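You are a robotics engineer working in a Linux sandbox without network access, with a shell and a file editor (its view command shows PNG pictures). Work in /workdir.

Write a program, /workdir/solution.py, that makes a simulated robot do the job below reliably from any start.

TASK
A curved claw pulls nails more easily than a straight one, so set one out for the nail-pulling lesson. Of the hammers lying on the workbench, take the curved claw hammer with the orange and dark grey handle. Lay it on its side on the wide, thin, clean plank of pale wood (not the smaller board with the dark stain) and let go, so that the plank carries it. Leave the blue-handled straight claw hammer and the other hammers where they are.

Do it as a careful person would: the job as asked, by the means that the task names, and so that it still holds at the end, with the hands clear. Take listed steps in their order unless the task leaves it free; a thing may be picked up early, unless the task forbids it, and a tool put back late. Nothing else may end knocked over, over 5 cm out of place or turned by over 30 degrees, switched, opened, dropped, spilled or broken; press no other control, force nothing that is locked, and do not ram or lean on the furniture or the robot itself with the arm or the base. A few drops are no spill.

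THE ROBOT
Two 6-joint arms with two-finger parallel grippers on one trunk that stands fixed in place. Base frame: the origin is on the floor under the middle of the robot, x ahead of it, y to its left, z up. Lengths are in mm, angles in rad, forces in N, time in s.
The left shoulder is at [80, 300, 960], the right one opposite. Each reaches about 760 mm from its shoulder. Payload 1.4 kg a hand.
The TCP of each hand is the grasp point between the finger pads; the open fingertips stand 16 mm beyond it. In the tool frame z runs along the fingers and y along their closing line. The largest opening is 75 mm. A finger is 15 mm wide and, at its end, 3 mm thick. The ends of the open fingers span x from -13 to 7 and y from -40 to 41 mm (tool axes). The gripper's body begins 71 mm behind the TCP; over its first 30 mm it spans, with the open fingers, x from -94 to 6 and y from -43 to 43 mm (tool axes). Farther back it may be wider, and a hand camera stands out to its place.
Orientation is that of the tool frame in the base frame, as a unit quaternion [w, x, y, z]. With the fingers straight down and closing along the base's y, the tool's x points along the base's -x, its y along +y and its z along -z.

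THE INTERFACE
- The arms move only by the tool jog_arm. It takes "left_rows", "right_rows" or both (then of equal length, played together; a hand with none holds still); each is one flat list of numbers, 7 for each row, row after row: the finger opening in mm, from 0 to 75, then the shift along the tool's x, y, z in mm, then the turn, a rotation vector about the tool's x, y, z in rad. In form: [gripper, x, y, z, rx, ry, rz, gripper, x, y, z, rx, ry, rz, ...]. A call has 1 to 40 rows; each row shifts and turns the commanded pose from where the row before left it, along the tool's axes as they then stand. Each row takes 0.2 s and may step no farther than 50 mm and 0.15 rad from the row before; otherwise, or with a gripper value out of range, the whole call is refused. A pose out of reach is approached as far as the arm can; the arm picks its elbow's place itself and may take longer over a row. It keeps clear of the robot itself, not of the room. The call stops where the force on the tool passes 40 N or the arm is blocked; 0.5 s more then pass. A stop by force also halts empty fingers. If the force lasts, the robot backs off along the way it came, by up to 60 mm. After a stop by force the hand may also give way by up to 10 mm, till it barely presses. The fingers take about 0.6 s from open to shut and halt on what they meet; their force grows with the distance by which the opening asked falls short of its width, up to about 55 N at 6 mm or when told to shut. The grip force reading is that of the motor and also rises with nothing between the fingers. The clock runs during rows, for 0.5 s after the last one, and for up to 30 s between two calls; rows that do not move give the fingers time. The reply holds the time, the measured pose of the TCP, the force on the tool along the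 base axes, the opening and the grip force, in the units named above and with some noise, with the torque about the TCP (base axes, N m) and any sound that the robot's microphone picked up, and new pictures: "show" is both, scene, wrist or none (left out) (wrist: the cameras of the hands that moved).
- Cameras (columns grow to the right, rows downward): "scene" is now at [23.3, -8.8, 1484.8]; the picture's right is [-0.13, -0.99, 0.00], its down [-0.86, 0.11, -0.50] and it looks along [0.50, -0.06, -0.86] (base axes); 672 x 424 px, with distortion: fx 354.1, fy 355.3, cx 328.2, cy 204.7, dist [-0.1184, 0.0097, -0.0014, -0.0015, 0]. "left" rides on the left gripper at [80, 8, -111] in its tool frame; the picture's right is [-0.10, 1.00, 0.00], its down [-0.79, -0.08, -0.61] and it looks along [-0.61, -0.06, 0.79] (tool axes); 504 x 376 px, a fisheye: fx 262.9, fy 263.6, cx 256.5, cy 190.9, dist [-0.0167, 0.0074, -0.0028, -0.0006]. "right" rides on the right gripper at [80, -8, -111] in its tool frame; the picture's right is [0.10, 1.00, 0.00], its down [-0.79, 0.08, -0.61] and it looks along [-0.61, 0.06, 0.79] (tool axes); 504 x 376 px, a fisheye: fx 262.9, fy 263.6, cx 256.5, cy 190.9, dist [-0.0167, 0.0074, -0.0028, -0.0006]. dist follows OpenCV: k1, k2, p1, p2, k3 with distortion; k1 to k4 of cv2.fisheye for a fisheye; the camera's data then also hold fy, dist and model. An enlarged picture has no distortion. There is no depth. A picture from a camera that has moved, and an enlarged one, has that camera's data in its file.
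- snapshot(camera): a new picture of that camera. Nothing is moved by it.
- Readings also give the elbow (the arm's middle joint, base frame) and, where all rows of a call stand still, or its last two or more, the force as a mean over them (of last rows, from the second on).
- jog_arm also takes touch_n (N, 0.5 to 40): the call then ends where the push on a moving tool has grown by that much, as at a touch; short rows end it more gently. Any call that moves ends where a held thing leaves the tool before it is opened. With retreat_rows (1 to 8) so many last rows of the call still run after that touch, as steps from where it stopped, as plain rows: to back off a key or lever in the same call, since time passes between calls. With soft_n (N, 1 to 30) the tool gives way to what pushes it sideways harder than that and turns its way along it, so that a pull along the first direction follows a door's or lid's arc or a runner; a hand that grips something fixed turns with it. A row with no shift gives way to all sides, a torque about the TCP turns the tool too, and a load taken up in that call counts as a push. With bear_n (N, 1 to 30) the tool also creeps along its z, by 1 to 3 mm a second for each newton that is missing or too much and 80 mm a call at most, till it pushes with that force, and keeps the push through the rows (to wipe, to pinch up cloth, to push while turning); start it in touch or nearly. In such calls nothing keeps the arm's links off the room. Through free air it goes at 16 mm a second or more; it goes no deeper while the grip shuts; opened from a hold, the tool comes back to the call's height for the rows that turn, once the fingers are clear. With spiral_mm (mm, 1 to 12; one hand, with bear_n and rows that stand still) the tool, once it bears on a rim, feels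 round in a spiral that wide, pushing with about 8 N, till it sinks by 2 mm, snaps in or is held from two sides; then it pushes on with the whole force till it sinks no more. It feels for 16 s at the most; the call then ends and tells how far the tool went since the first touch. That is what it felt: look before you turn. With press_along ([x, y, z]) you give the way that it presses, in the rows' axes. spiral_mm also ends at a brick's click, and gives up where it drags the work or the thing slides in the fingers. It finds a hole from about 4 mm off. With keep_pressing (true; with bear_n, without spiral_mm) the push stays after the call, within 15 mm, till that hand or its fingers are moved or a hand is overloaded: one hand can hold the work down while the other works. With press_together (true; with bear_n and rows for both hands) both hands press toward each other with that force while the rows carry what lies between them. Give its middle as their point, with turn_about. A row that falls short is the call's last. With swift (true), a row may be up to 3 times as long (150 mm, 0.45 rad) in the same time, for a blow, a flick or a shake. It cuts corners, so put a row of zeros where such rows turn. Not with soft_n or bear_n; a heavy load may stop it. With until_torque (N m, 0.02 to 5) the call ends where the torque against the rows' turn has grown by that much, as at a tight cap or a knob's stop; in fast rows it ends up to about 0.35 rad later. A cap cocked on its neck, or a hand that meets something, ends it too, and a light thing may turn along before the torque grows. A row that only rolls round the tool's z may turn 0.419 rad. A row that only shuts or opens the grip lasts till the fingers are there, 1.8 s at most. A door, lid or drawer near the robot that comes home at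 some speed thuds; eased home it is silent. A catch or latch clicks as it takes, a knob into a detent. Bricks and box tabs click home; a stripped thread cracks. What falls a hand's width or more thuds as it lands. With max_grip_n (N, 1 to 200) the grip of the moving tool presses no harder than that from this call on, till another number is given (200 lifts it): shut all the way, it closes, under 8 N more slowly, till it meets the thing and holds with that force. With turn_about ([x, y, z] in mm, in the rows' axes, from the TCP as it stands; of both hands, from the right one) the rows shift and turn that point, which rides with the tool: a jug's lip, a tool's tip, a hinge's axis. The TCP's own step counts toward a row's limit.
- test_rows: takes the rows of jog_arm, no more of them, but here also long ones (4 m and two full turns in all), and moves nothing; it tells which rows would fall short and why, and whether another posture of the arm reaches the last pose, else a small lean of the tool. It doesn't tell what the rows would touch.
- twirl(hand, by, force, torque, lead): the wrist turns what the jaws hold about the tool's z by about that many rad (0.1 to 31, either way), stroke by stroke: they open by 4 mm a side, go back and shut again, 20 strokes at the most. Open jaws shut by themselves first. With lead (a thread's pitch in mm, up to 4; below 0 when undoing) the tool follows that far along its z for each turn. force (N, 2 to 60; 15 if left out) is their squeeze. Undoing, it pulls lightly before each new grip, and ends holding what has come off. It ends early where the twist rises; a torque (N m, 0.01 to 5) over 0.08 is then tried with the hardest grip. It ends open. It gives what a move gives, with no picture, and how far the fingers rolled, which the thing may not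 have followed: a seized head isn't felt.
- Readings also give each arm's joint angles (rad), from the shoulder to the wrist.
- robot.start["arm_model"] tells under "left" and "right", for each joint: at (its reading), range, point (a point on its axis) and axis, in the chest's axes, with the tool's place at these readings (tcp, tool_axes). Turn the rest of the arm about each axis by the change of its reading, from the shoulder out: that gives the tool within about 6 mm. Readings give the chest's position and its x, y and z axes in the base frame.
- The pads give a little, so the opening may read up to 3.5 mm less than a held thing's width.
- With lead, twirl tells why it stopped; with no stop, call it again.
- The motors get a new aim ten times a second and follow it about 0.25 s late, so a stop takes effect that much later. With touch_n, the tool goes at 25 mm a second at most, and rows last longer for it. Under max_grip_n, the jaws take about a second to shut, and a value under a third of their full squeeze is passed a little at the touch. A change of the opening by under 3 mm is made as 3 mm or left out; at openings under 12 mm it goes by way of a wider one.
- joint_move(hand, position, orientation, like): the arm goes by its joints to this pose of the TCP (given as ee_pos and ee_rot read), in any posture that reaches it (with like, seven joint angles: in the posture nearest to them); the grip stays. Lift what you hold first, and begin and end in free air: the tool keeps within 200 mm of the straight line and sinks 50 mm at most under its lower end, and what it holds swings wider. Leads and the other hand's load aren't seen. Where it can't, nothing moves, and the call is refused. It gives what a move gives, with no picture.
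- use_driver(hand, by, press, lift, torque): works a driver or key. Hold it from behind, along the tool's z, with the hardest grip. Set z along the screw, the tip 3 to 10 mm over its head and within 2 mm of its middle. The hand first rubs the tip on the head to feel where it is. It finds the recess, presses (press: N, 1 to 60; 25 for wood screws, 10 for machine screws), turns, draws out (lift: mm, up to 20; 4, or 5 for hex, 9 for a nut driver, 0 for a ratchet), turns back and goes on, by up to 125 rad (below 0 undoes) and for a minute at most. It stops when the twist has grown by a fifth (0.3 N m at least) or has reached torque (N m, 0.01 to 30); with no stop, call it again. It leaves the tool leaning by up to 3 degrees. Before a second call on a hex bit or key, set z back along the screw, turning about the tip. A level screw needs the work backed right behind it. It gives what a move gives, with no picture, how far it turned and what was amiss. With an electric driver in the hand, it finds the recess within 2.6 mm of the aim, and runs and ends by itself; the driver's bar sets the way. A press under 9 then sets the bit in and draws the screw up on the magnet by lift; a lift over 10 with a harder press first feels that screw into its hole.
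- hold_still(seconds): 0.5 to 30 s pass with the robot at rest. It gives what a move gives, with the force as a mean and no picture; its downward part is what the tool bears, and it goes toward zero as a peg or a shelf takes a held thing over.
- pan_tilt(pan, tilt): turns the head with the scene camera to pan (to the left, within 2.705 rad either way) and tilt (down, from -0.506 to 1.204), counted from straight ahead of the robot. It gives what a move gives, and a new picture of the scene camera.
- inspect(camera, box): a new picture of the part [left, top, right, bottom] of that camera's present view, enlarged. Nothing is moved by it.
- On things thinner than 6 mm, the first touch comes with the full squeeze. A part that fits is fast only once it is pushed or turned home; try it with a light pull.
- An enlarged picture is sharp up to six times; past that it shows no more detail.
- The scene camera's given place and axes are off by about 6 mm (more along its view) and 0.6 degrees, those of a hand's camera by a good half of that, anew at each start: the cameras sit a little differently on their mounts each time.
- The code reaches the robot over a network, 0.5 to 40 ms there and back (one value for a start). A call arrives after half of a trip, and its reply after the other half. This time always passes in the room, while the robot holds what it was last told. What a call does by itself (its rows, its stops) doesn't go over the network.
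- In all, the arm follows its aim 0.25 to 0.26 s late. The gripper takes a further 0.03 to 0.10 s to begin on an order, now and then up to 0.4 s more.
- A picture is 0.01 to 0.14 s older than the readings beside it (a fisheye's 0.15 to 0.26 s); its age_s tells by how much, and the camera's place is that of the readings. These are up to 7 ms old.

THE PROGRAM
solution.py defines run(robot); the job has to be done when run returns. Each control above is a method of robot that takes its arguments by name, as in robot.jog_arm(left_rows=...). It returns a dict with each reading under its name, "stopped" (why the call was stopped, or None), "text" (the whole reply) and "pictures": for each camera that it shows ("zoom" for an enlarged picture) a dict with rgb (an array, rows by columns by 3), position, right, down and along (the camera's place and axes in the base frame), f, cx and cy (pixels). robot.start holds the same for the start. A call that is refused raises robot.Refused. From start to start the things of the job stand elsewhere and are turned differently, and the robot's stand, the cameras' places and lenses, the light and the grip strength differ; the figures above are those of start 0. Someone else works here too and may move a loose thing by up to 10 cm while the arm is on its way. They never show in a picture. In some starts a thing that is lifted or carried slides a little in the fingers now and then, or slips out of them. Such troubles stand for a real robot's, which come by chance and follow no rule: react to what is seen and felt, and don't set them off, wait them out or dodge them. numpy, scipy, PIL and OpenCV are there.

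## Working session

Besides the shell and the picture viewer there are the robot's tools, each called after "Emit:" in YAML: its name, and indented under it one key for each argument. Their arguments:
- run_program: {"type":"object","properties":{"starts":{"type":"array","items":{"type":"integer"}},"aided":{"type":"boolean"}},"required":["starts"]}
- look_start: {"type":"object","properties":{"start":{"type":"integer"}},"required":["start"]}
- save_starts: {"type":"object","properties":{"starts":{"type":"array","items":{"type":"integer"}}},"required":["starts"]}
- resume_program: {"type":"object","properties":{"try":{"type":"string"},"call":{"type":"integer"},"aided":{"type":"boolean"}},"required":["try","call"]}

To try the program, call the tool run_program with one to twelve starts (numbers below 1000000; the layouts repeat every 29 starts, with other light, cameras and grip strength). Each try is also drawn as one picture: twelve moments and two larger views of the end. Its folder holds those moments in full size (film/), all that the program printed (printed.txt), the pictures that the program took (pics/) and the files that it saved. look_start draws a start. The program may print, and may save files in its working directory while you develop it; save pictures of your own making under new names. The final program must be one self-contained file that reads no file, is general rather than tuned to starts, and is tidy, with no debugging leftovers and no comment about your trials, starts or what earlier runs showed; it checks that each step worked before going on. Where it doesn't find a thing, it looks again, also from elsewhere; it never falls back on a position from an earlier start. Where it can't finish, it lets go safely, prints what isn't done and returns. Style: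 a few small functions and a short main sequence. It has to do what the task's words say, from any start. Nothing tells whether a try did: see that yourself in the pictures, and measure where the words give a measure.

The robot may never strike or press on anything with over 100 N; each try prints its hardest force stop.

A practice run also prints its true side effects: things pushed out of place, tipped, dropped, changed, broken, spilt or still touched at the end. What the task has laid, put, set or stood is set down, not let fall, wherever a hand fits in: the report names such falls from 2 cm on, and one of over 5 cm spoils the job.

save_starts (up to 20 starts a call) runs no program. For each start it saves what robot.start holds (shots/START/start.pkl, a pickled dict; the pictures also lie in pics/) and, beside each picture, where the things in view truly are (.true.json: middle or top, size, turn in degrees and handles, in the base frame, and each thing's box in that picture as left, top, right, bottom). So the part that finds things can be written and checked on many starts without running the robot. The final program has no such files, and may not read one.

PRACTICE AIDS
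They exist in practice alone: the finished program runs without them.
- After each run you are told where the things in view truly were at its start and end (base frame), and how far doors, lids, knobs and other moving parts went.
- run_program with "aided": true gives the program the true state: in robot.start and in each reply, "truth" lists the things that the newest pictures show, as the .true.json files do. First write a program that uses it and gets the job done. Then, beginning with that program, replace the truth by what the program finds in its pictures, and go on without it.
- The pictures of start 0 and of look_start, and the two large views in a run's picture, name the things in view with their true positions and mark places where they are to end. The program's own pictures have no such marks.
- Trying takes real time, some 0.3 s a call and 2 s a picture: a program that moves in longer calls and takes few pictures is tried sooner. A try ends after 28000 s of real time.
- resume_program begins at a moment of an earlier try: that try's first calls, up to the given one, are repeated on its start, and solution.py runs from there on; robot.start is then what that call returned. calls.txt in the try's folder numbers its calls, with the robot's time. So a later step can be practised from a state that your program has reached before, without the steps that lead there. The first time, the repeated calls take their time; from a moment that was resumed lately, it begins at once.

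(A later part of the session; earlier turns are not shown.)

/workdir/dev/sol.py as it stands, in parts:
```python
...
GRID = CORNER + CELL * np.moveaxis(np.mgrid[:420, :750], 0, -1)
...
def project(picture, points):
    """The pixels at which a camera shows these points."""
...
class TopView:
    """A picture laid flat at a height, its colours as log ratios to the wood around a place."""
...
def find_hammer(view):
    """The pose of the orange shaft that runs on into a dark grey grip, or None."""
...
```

```bash
cd /workdir; cut -c1-260 runs/009_start1/log.txt | head -90; echo; cut -c1-260 runs/009_start5/log.txt
```

```text
start  H [ 580.5 -131. ] z894 yaw 0 tilt 90 foot 878 P [636.0, 190.0] -101
  3.8 l to [ 225.  480. 1010.] [34.4 11.5  0. ] L0 err [ 0.2 -1.4 -0.5] [0.3 0.  0. ] Fz -2.3 w 66.0   
  7.5 r to [ 225. -480. 1010.] [-34.4  11.5   0. ] L0 err [-0.7  0.2 -1.2] [-0.2  0.2 -0.2] Fz -2.1 w 66.0   
  8.6 look  H [ 580.5 -131. ] z894 yaw 0 tilt 90 foot 878 P [636.0, 190.0] -101
    find_plank [626.1 193.4  80.2] fit 1.00
    survey hammer [ 581.2 -127.2    1.7] plank [626.1 193.4  80.2] margins [-252.5 -166.4]
    plan right 30 [520. -60. -10.] margins [-187.8 -128.1]
 16.9 r to [ 558.4 -134.8  949. ] [ 1.7 30.   0. ] L0 err [ 0.1 -1.   4.5] [ 0.4 -0.4 -0.5] Fz -3.1 w 66.0   H [ 580.5 -131. ] z894 yaw 0 tilt 90 foot 878 P [636.0, 190.0] -101 
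    sight_hammer [ 574.2 -136.    -2.6]
 18.5 r to [ 566.6 -138.5  930. ] [-2.6 30.   0. ] L0 err [-2.6  0.4  2.6] [0.1 0.1 0.4] Fz -1.4 w 66.0   H [ 580.5 -131. ] z894 yaw 0 tilt 90 foot 878 P [636.0, 190.0] -101 
    sight_hammer None
 20.6 r to [ 543.7 -145.8  961. ] [-2.6 30.   0. ] L0 err [ 2.4  2.  -5. ] [0.2 0.3 0.5] Fz 0.9 w 66.0   
 26.0 r to [ 225. -480. 1010.] [-34.4  11.5   0. ] L0 err [-1.2  0.  -2. ] [-0.4  0.1  0.2] Fz -3.3 w 66.0   
 27.0 look  H [ 580.5 -131. ] z894 yaw 0 tilt 90 foot 878 P [636.0, 190.0] -101
    find_plank [626.1 193.4  80.2] fit 1.00
    survey hammer [ 581.2 -127.1    1.8] plank [626.1 193.4  80.2] margins [-252.5 -166.2]
    plan right 30 [520. -60. -10.] margins [-187.8 -128.1]
 35.2 r to [ 558.5 -134.7  949. ] [ 1.8 30.   0. ] L0 err [-1.6 -2.7  2.7] [ 0.4 -0.3 -0.6] Fz -2.0 w 66.0   H [ 580.5 -131. ] z894 yaw 0 tilt 90 foot 878 P [636.0, 190.0] -101 
    sight_hammer [ 574.2 -136.3   -3. ]
 36.9 r to [ 566.5 -138.7  930. ] [-3. 30.  0.] L0 err [-1.4  1.1  6.5] [ 0.6 -0.4  0.7] Fz 0.6 w 66.0   H [ 580.5 -131. ] z894 yaw 0 tilt 90 foot 878 P [636.0, 190.0] -101 
    sight_hammer [ 576.1 -137.1   -2.7]
 38.3 r to [ 576.1 -137.1  919. ] [-2.7 30.   0. ] L0 err [-4.8  1.   2.3] [0.3 0.4 0.4] Fz -1.3 w 66.0   
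 40.7 r to [ 576.1 -137.1  881. ] [-2.7 30.   0. ] L0 err [0.1 2.3 9.8] [ 0.6 -0.5  0.3] Fz 3.9 w 66.0   
 42.2 r to [ 576.1 -137.1  898.8] [-2.7 30.   0. ] L0 err [-0.5  2.1  1.5] [ 0.5 -0.3  0.3] Fz -2.0 w 66.0   
 43.6 r to [ 576.1 -137.1  898.8] [-2.7 30.   0. ] L0 err [-0.7  1.5  1.6] [ 0.3 -0.2  0.3] Fz 2.1 w 27.1   H [ 580.5 -131. ] z894 yaw 0 tilt 90 foot 878 P [636.0, 190.0] -101 
 45.9 r to [ 575.4 -135.6  906.4] [-2.7 30.   0. ] L7 err [-1.4  0.3 -1.1] [0.1 0.3 0.2] Fz -8.2 w 27.1   
 47.7 r to [ 552.6 -143.2  940.4] [-2.7 30.   0. ] L7 err [ 3.   2.1 -8.5] [0.1 0.6 0.3] Fz -5.6 w 27.1   
 50.6 r to [503.5 -74.  940.4] [-14.4  30.    0. ] L7 err [-2.  -1.1 -6.8] [0.2 1.1 0.3] Fz -8.5 w 27.1   H [505.4 -72. ] z922 yaw -12 tilt 88 foot 901 P [636.0, 190.0] -101 
    find_plank [626.2 193.8  79.9] fit 1.00
 53.7 r to [514.2 -68.5 916.4] [-14.4  30.    0. ] L7 err [-3.7 -1.   5.8] [0.5 0.5 0.3] Fz -5.9 w 27.1   
 55.5 r to [516.  -68.  898.4] [-14.4  30.    0. ] L7 err [-1.3  0.7  7.4] [0.8 0.1 0.3] Fz -4.3 w 27.1   
 58.2 r to [516.  -68.  894.4] [-14.4  30.    0. ] L0 err [-0.9 -0.3  6.9] [ 0.2 -0.3  0.4] Fz 4.4 w 27.1   
 59.4 r to [516.  -68.  894.4] [-14.4  30.    0. ] L0 err [-0.7 -0.5  6.1] [ 0.2 -0.3  0.1] Fz 2.3 w 66.2   
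 61.8 r to [494.6 -78.8 961. ] [-14.4  30.    0. ] L0 err [ -0.3  -0.5 -10.2] [-0.4  1.   0. ] Fz -1.2 w 66.2   
 67.1 r to [ 225. -480. 1010.] [-34.4  11.5   0. ] L0 err [-0.7  1.  -1. ] [-0.5  0.2 -0. ] Fz -3.5 w 66.2   
 68.2 look  H [519.4 -63. ] z894 yaw -12 tilt 90 foot 878 P [636.0, 190.0] -101
    find_plank [626.2 193.1  80.2] fit 1.00
    survey hammer [518.  -62.  -10.1] plank [626.2 193.1  80.2] margins [-189.7 -130.2]
    plan left 41 [633.  232.6 -74.8] margins [ 8.5 53.7]
 77.8 l to [499.1 -47.1 949. ] [-10.1  41.    0. ] L0 err [0.5 1.6 3.6] [-0.3 -0.2  0.4] Fz -3.3 w 66.0   H [519.4 -63. ] z894 yaw -12 tilt 90 foot 878 P [636.0, 190.0] -101 
    sight_hammer [542.4 -81.5 -12.2]
 79.7 l to [536.1 -76.5 930. ] [-12.2  41.    0. ] L0 err [ 1.1 -1.7  6. ] [-0.7 -0.6  0.5] Fz -1.7 w 66.0   H [519.4 -63. ] z894 yaw -12 tilt 90 foot 878 P [636.0, 190.0] -101 
    sight_hammer [538.  -79.1 -11.1]
 81.1 l to [538.  -79.1 919. ] [-11.1  41.    0. ] L0 err [-0.4  0.2  6.7] [-0.1 -0.  -0.4] Fz -0.5 w 66.0   
 83.5 l to [538.  -79.1 881. ] [-11.1  41.    0. ] L0 err [ 0.1 -0.  27.4] [-0.4 -1.6 -0. ] Fz 8.6 w 66.0   
 85.4 l to [538.  -79.1 916.4] [-11.1  41.    0. ] L0 err [-0.7  0.7  4. ] [-0.  -0.7 -0.1] Fz -1.2 w 66.0   
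 86.8 l to [538.  -79.1 916.4] [-11.1  41.    0. ] L0 err [-0.7  0.2  4. ] [-0.1 -0.6 -0.3] Fz 1.0 w 25.3   H [519.4 -63. ] z894 yaw -12 tilt 90 foot 878 P [636.0, 190.0] -101 
 89.1 l to [537.3 -78.9 926.4] [-11.1  41.    0. ] L7 err [ 6.6 -4.4  8.7] [-0.8 -1.6  0.1] Fz -6.6 w 25.3   
 90.9 l to [518.5 -64.  960.4] [-11.1  41.    0. ] L7 err [  6.3  -3.4 -10. ] [ 0.3 -0.2 -0. ] Fz -4.6 w 25.3   
 98.1 l to [640.4 217.  960.4] [-75.9  41.    9.7] L7 err [ -6.1 -30.1  13.1] [-0.7 -1.9  6.7] Fz -8.2 w 25.3   H [610.  212.8] z930 yaw -69 tilt 94 foot 900 P [636.0, 190.0] -101 ["left hand out of reach, approached as far as the arm can: row 33 (row 33: the 
    find_plank [626.5 193.5  80.3] fit 0.60
100.5 l to [652.3 215.6 948.4] [-75.9  41.    9.7] L7 err [-19.5 -28.2  19.1] [-0.8 -0.9  6.5] Fz -3.1 w 25.3   ["left hand out of reach, approached as far as the arm can: row 3 (row 3: the arm can't take that pose from this posture; short by 5.0 mm and 0.0 ra
102.2 l to [655.3 218.6 930.4] [-75.9  41.    9.7] L7 err [-18.  -28.2   7. ] [-0.7 -0.   6.6] Fz -2.6 w 25.3   
105.0 l to [655.3 218.6 926.4] [-75.9  41.    9.7] L0 err [-24.  -28.2   3.5] [-0.8  1.2  6.9] Fz 1.7 w 25.3   
106.3 l to [655.3 218.6 926.4] [-75.9  41.    9.7] L0 err [-22.8 -28.2   1.3] [-1.   1.2  6.8] Fz 2.0 w 66.0   
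108.3 l to [631.6 221.9 961. ] [-75.9  41.    9.7] L0 err [-21.  -29.8  -0.5] [-1.   1.2  6.7] Fz 1.1 w 66.0   
115.7 l to [ 225.  480. 1010.] [34.4 11.5  0. ] L0 err [-46.2 -73.4   7.4] [-1.   0.6  6. ] Fz 0.9 w 66.0   
116.7 look  H [622.  214.8] z905 yaw -69 tilt 89 foot 889 P [636.0, 190.0] -101
    find_plank [627.1 193.3  80.2] fit 0.85
    survey hammer [606.4 219.5 -69.2] plank [627.1 193.3  80.2] margins [-20.4  71.1]
    plan left 41 [634.  232.7 -74.8] margins [ 8.5 53.7]
126.6 l to [582.7 223.  961. ] [-69.2  41.    0. ] L0 err [-23.2 -32.7  11.7] [-0.8  0.   6.8] Fz -1.1 w 66.0   H [622.  214.8] z905 yaw -69 tilt 89 foot 889 P [636.0, 190.0] -101 
    sight_hammer [630.6 198.7 -68.3]
128.6 l to [622.7 200.1 942. ] [-68.3  41.    0. ] L0 err [-20.2 -28.4  14.1] [-1.6 -0.3  6.1] Fz -0.2 w 66.0   H [622.  214.8] z905 yaw -69 tilt 89 foot 889 P [636.0, 190.0] -101 
    sight_hammer [632.3 196.5 -69.2]
130.0 l to [632.3 196.5 931. ] [-69.2  41.    0. ] L0 err [-20.2 -27.5  10.1] [-1.3  0.5  6.7] Fz -4.4 w 66.0   
132.4 l to [632.3 196.5 893. ] [-69.2  41.    0. ] L0 err [-14.4 -28.7  20. ] [-1.6 -1.3  6.3] Fz 4.7 w 66.0   
134.1 l to [632.3 196.5 921. ] [-69.2  41.    0. ] L0 err [-17.6 -27.2  10.3] [-1.1 -0.3  6.5] Fz -2.7 w 66.0   
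135.5 l to [632.3 196.5 921. ] [-69.2  41.    0. ] L0 err [-14.6 -26.1  13.4] [-0.9 -1.3  6.6] Fz -1.2 w 0.0   H [610.  209.8] z905 yaw -69 tilt 89 foot 889 P [636.0, 190.0] -101 
136.8 l to [632.3 196.5 921. ] [-69.2  41.    0. ] L0 err [-22.2 -28.5  -1.3] [-0.8  1.4  6.5] Fz 0.6 w 65.8   
138.8 l to [608.7 200.8 961. ] [-69.2  41.    0. ] L0 err [-19.9 -30.4  -0.2] [-0.8  1.   6.6] Fz 0.0 w 65.8   
146.0 l to [ 225.  480. 1010.] [34.4 11.5  0. ] L0 err [-46.  -73.3   6.4] [-1.   0.5  6.2] Fz 0.4 w 65.8   
147.0 look  H [610.  209.8] z905 yaw -69 tilt 89 foot 889 P [636.0, 190.0] -101
    find_plank [625.7 193.3  79.6] fit 0.74
    survey hammer [594.6 214.1 -68.5] plank [625.7 193.3  79.6] margins [-30.6  78.9]
    plan left 41 [632.9 232.7 -75.4] margins [ 8.5 53.7]
157.1 l to [570.9 217.9 961. ] [-68.5  41.    0. ] L0 err [-21.3 -33.7  12.1] [-1.   0.2  6.8] Fz 0.4 w 65.8   H [610.  209.8] z905 yaw -69 tilt 89 foot 889 P [636.0, 190.0] -101 
    sight_hammer [619.2 193.6 -68.1]
158.9 l to [611.3 195.1 942. ] [-68.1  41.    0. ] L0 err [-18.5 -31.5  12.2] [-1.2 -0.2  6. ] Fz -2.0 w 65.8   H [610.  209.8] z905 yaw -69 tilt 89 foot 889 P [636.0, 190.0] -101 
    sight_hammer [619.3 192.6 -69.3]
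160.4 l to [619.3 192.6 931. ] [-69.3  41.    0. ] L0 err [-18.8 -30.5  12. ] [-1.2  0.3  6.9] Fz -1.7 w 65.8   
162.7 l to [619.3 192.6 893. ] [-69.3  41.    0. ] L0 err [-12.4 -31.5  19.7] [-1.6 -1.6  6.4] Fz 4.4 w 65.8   
164.6 l to [619.3 192.6 920.7] [-69.3  41.    0. ] L0 err [-16.5 -29.4   7.1] [-1.  -0.3  6.5] Fz -4.2 w 66.0   
165.9 l to [619.3 192.6 920.7] [-69.3  41.    0. ] L0 err [-16.1 -28.7  13.6] [-0.8 -0.9  6.4] Fz -0.1 w 0.0   H [594.3 204.3] z905 yaw -72 tilt 89 foot 888 P [636.0, 190.0] -101 
167.3 l to [619.3 192.6 920.7] [-69.3  41.    0. ] L0 err [-18.5 -29.3   8.4] [-0.9  0.3  6.4] Fz 0.4 w 66.0   
169.3 l to [595.7 197.1 961. ] [-69.3  41.    0. ] L0 err [-16.3 -31.4   0.1] [-0.8  0.9  6.4] Fz -0.1 w 66.0   
176.2 l to [ 225.  480. 1010.] [34.4 11.5  0. ] L0 err [-47.3 -74.    5.7] [-0.9  0.9  6. ] Fz -0.1 w 66.0   
177.3 look  H [594.3 204.3] z905 yaw -72 tilt 89 foot 888 P [636.0, 190.0] -101
    find_plank [627.  193.   80.8] fit 0.82
    survey hammer [579.4 209.2 -72.6] plank [627.  193.   80.8] margins [-42.3  71.4]

start  H [ 530.5 -181. ] z894 yaw 0 tilt 90 foot 878 P [533.0, 57.0] 17
  3.8 l to [ 225.  480. 1010.] [34.4 11.5  0. ] L0 err [ 0.  -1.4 -1.2] [ 0.2  0.2 -0.1] Fz -1.2 w 66.0   
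  7.5 r to [ 225. -480. 1010.] [-34.4  11.5   0. ] L0 err [ 1.3  0.2 -2. ] [-0.2  0.2 -0. ] Fz -2.7 w 66.0   
  8.6 look  H [ 530.5 -181. ] z894 yaw 0 tilt 90 foot 878 P [533.0, 57.0] 17
    find_plank [532.8  48.4  16.5] fit 1.00
    survey hammer [ 528.  -190.9    0. ] plank [532.8  48.4  16.5] margins [-189.8 -162.4]
    plan right 30 [492.5  26.   16.5] margins [20. 80.]
 16.3 r to [ 504.6 -196.4  949. ] [ 0. 30.  0.] L0 err [-2.7 -1.5  0.8] [ 0.1 -0.  -0.1] Fz -1.7 w 66.0   H [ 530.5 -181. ] z894 yaw 0 tilt 90 foot 878 P [533.0, 57.0] 17 
    sight_hammer [ 536.3 -178.9   -2.1]
 17.9 r to [ 528.5 -180.9  930. ] [-2.1 30.   0. ] L0 err [-3.9 -1.7  0.5] [-0.2  0.3  0. ] Fz -2.4 w 66.0   H [ 530.5 -181. ] z894 yaw 0 tilt 90 foot 878 P [533.0, 57.0] 17 
    sight_hammer [ 534.3 -177.1   -2.4]
 19.3 r to [ 534.3 -177.1  919. ] [-2.4 30.   0. ] L0 err [-4.2 -2.7  2.8] [-0.   0.3  0.4] Fz -0.7 w 66.0   
 21.6 r to [ 534.3 -177.1  881. ] [-2.4 30.   0. ] L0 err [ 1.8 -0.7 15.4] [ 0.4 -0.6  0.2] Fz 8.2 w 65.8   
 23.3 r to [ 534.3 -177.1  904.4] [-2.4 30.   0. ] L0 err [-0.7 -1.4 -2.2] [0.2 0.1 0.1] Fz -1.6 w 66.0   
 24.6 r to [ 534.3 -177.1  904.4] [-2.4 30.   0. ] L0 err [-0.4 -1.4 -1.3] [ 0.  -0.   0.1] Fz -0.5 w 26.6   H [ 530.5 -181. ] z894 yaw 0 tilt 90 foot 878 P [533.0, 57.0] 17 
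 27.0 r to [ 533.9 -178.5  909.1] [-2.4 30.   0. ] L7 err [ 1.7 -0.6 -0.4] [-0.  -0.2 -0.1] Fz -8.1 w 26.6   
 28.7 r to [ 510.5 -184.   943.1] [-2.4 30.   0. ] L7 err [ 7.5  0.3 -5.4] [ 0.  -0.2  0.1] Fz -5.7 w 26.6   
 33.9 r to [488.8  31.1 943.1] [14.1 30.   0. ] L7 err [4.  0.2 4.2] [ 0.4 -0.6  0.1] Fz -7.8 w 26.6   H [490.3  27.7] z933 yaw 17 tilt 90 foot 918 P [533.0, 57.0] 17 
    find_plank [532.1  48.9  16. ] fit 0.63
 36.7 r to [498.4  38.4 931.1] [14.1 30.   0. ] L7 err [2.6 0.2 4.7] [ 0.5 -0.6 -0.1] Fz -8.2 w 26.6   
 38.5 r to [497.1  38.2 913.1] [14.1 30.   0. ] L7 err [3.8 0.5 7. ] [ 0.2 -0.1 -0. ] Fz -0.7 w 26.6   
 41.2 r to [497.1  38.2 909.1] [14.1 30.   0. ] L0 err [2.8 0.4 9.1] [ 0.7 -0.8  0.2] Fz -1.9 w 26.6   
 42.3 r to [497.1  38.2 909.1] [14.1 30.   0. ] L0 err [2.9 0.2 9. ] [ 0.8 -0.7  0.1] Fz 0.3 w 65.5   
 44.4 r to [478.1  23.5 961. ] [14.1 30.   0. ] L0 err [  1.7  -2.2 -10.8] [-0.6  1.   0.2] Fz -1.7 w 65.5   
 51.0 r to [ 225. -480. 1010.] [-34.4  11.5   0. ] L0 err [-0.2  0.6  1. ] [-0.4  0.2 -0. ] Fz -2.4 w 65.5   
 52.0 look  H [497.3  34.7] z905 yaw 17 tilt 89 foot 889 P [533.0, 57.0] 17
    find_plank [532.7  48.3  16.5] fit 0.96
    survey hammer [496.7  27.4  16.3] plank [532.7  48.3  16.5] margins [20.2 80.1]
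```

View /workdir/runs/009_start1/film.png

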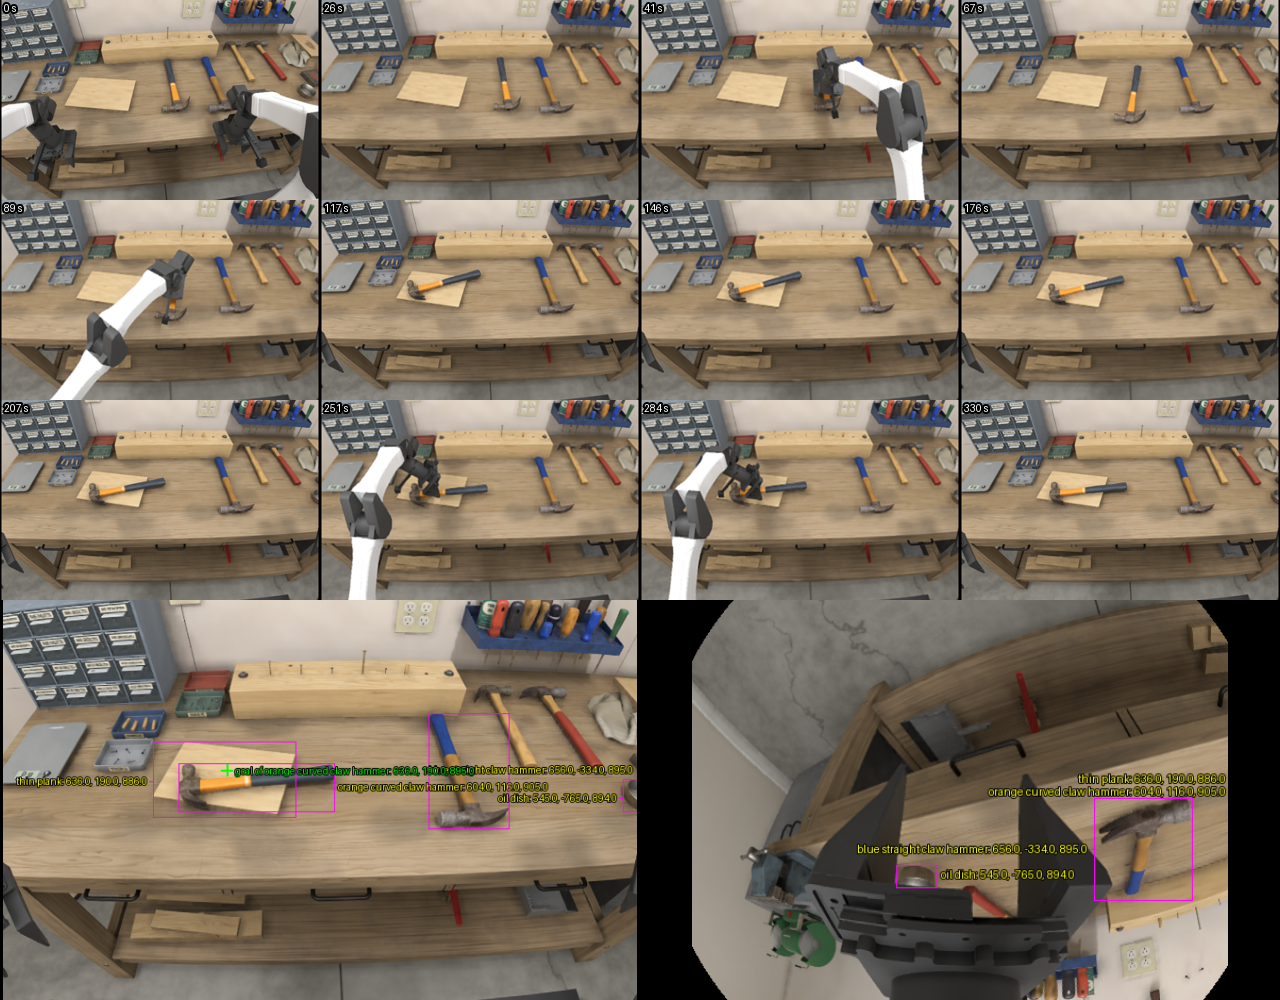

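```bash
cd /workdir; cat > dev/t1.py <<'E'
import sys,pickle; sys.path.insert(0,'dev')
from sol import *
L=pickle.load(open('runs/009_start1/log.pkl','rb'))
for n,w,l,r in L:
    if 'out of reach' in r['text']:
        print(r['text'][:900]); print([k for k in r.keys()]); print({k:v for k,v in r.items() if 'reach' in k or 'short' in k}); break
ims=[]
for n,w,l,r in L[:26]:
    if n in r['pictures'] and n!='scene':
        p=r['pictures'][n]
        v=TopView(p,904,w[:2],130)
        print(r['clock'],w[:3],p['position'],find_hammer(v))
        px=project(p,np.dstack([GRID,np.full(GRID.shape[:2],904.)])).astype(np.float32)
        t=cv2.remap(p['rgb'],px,None,cv2.INTER_LINEAR)
        m=t.copy(); m[v.orange]=(255,0,0); m[v.grey]=(0,0,255)
        sl=(slice(120,340),slice(250,370))
        ims.append(np.hstack([cv2.resize(p['rgb'],(590,440)),cv2.resize(t[sl][::-1,::-1],(240,440)),cv2.resize(m[sl][::-1,::-1],(240,440))]))
cv2.imwrite('dev/m.jpg',np.vstack(ims[:2]+ims[3:4])[...,::-1])
E
python3 dev/t1.py
```

```text
clock: 98.1
left_ee_pos: [634.3, 186.9, 973.5]
left_ee_rot: [0.348, 0.555, 0.745, -0.127]
left_force: [-10.6, 0.5, -8.2]
left_moment: [-0.03, -0.28, 0.05]
left_grip_width: 25.3
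left_gripper_force: 55.0
left_joint angles: [0.096, 1.038, 0.0, 0.398, 1.169, 1.004, -1.025]
left_elbow: [306.0, 275.8, 1094.0]
left hand out of reach, approached as far as the arm can: row 33 (row 33: the arm can't take that pose from this posture; short by 7.0 mm and 0.017 rad)
right_ee_pos: [224.2, -479.7, 1009.9]
right_ee_rot: [0.096, 0.295, 0.95, -0.034]
right_force: [-0.8, 2.6, -1.5]
right_moment: [-0.09, 0.01, -0.05]
right_grip_width: 66.2
right_gripper_force: 0.0
right_joint angles: [-0.817, -0.124, 0.0, 1.806, 1.257, 1.536, -0.211]
right_elbow: [51.0, -291.1, 1222.0]
left joints allow a turn about the tool's z of: [0.0, 0.0]
chest position: [0.2, 0.1, 960.0]
chest axes: [[1.0, 0.0, -0.0002], [0.0, 1.0, -0
['stopped', 'text', 'clock', 'left_ee_pos', 'left_ee_rot', 'left_force', 'left_moment', 'left_grip_width', 'left_gripper_force', 'left_joint angles', 'left_elbow', 'left hand out of reach, approached as far as the arm can', 'right_ee_pos', 'right_ee_rot', 'right_force', 'right_moment', 'right_grip_width', 'right_gripper_force', 'right_joint angles', 'right_elbow', "left joints allow a turn about the tool's z of", 'chest position', 'chest axes', 'head pan, tilt', 'truth', 'pictures']
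{'left hand out of reach, approached as far as the arm can': "row 33 (row 33: the arm can't take that pose from this posture; short by 7.0 mm and 0.017 rad)"}
16.9 [ 558.41462724 -134.7857541   949.        ] [ 433.  -146.4 1008.8] [ 5.74174583e+02 -1.36031944e+02 -4.45927143e-02]
18.5 [ 566.55856901 -138.46684994  930.        ] [ 438.5 -141.5  989.1] None
35.2 [ 558.458205  -134.6818188  949.       ] [ 431.5 -148.1 1007.6] [ 5.74257486e+02 -1.36329394e+02 -5.01256163e-02]
36.9 [ 566.54822079 -138.71022851  930.        ] [ 439.4 -140.6  991.9] [ 5.76140444e+02 -1.37064835e+02 -4.69058134e-02]
43.6 [ 576.14044365 -137.06483495  898.8       ] [ 450.1 -138.1  956.5] None
50.6 [503.52159531 -74.02048333 940.4       ] [379.4 -52.1 992.6] None
77.8 [499.1365238  -47.07305259 949.        ] [369.5 -14.9 983.9] [ 5.42372851e+02 -8.14865015e+01 -2.13997572e-01]
79.7 [536.10005485 -76.51892064 930.        ] [407.9 -43.2 965.8] [ 5.38028143e+02 -7.90569133e+01 -1.93966910e-01]
```

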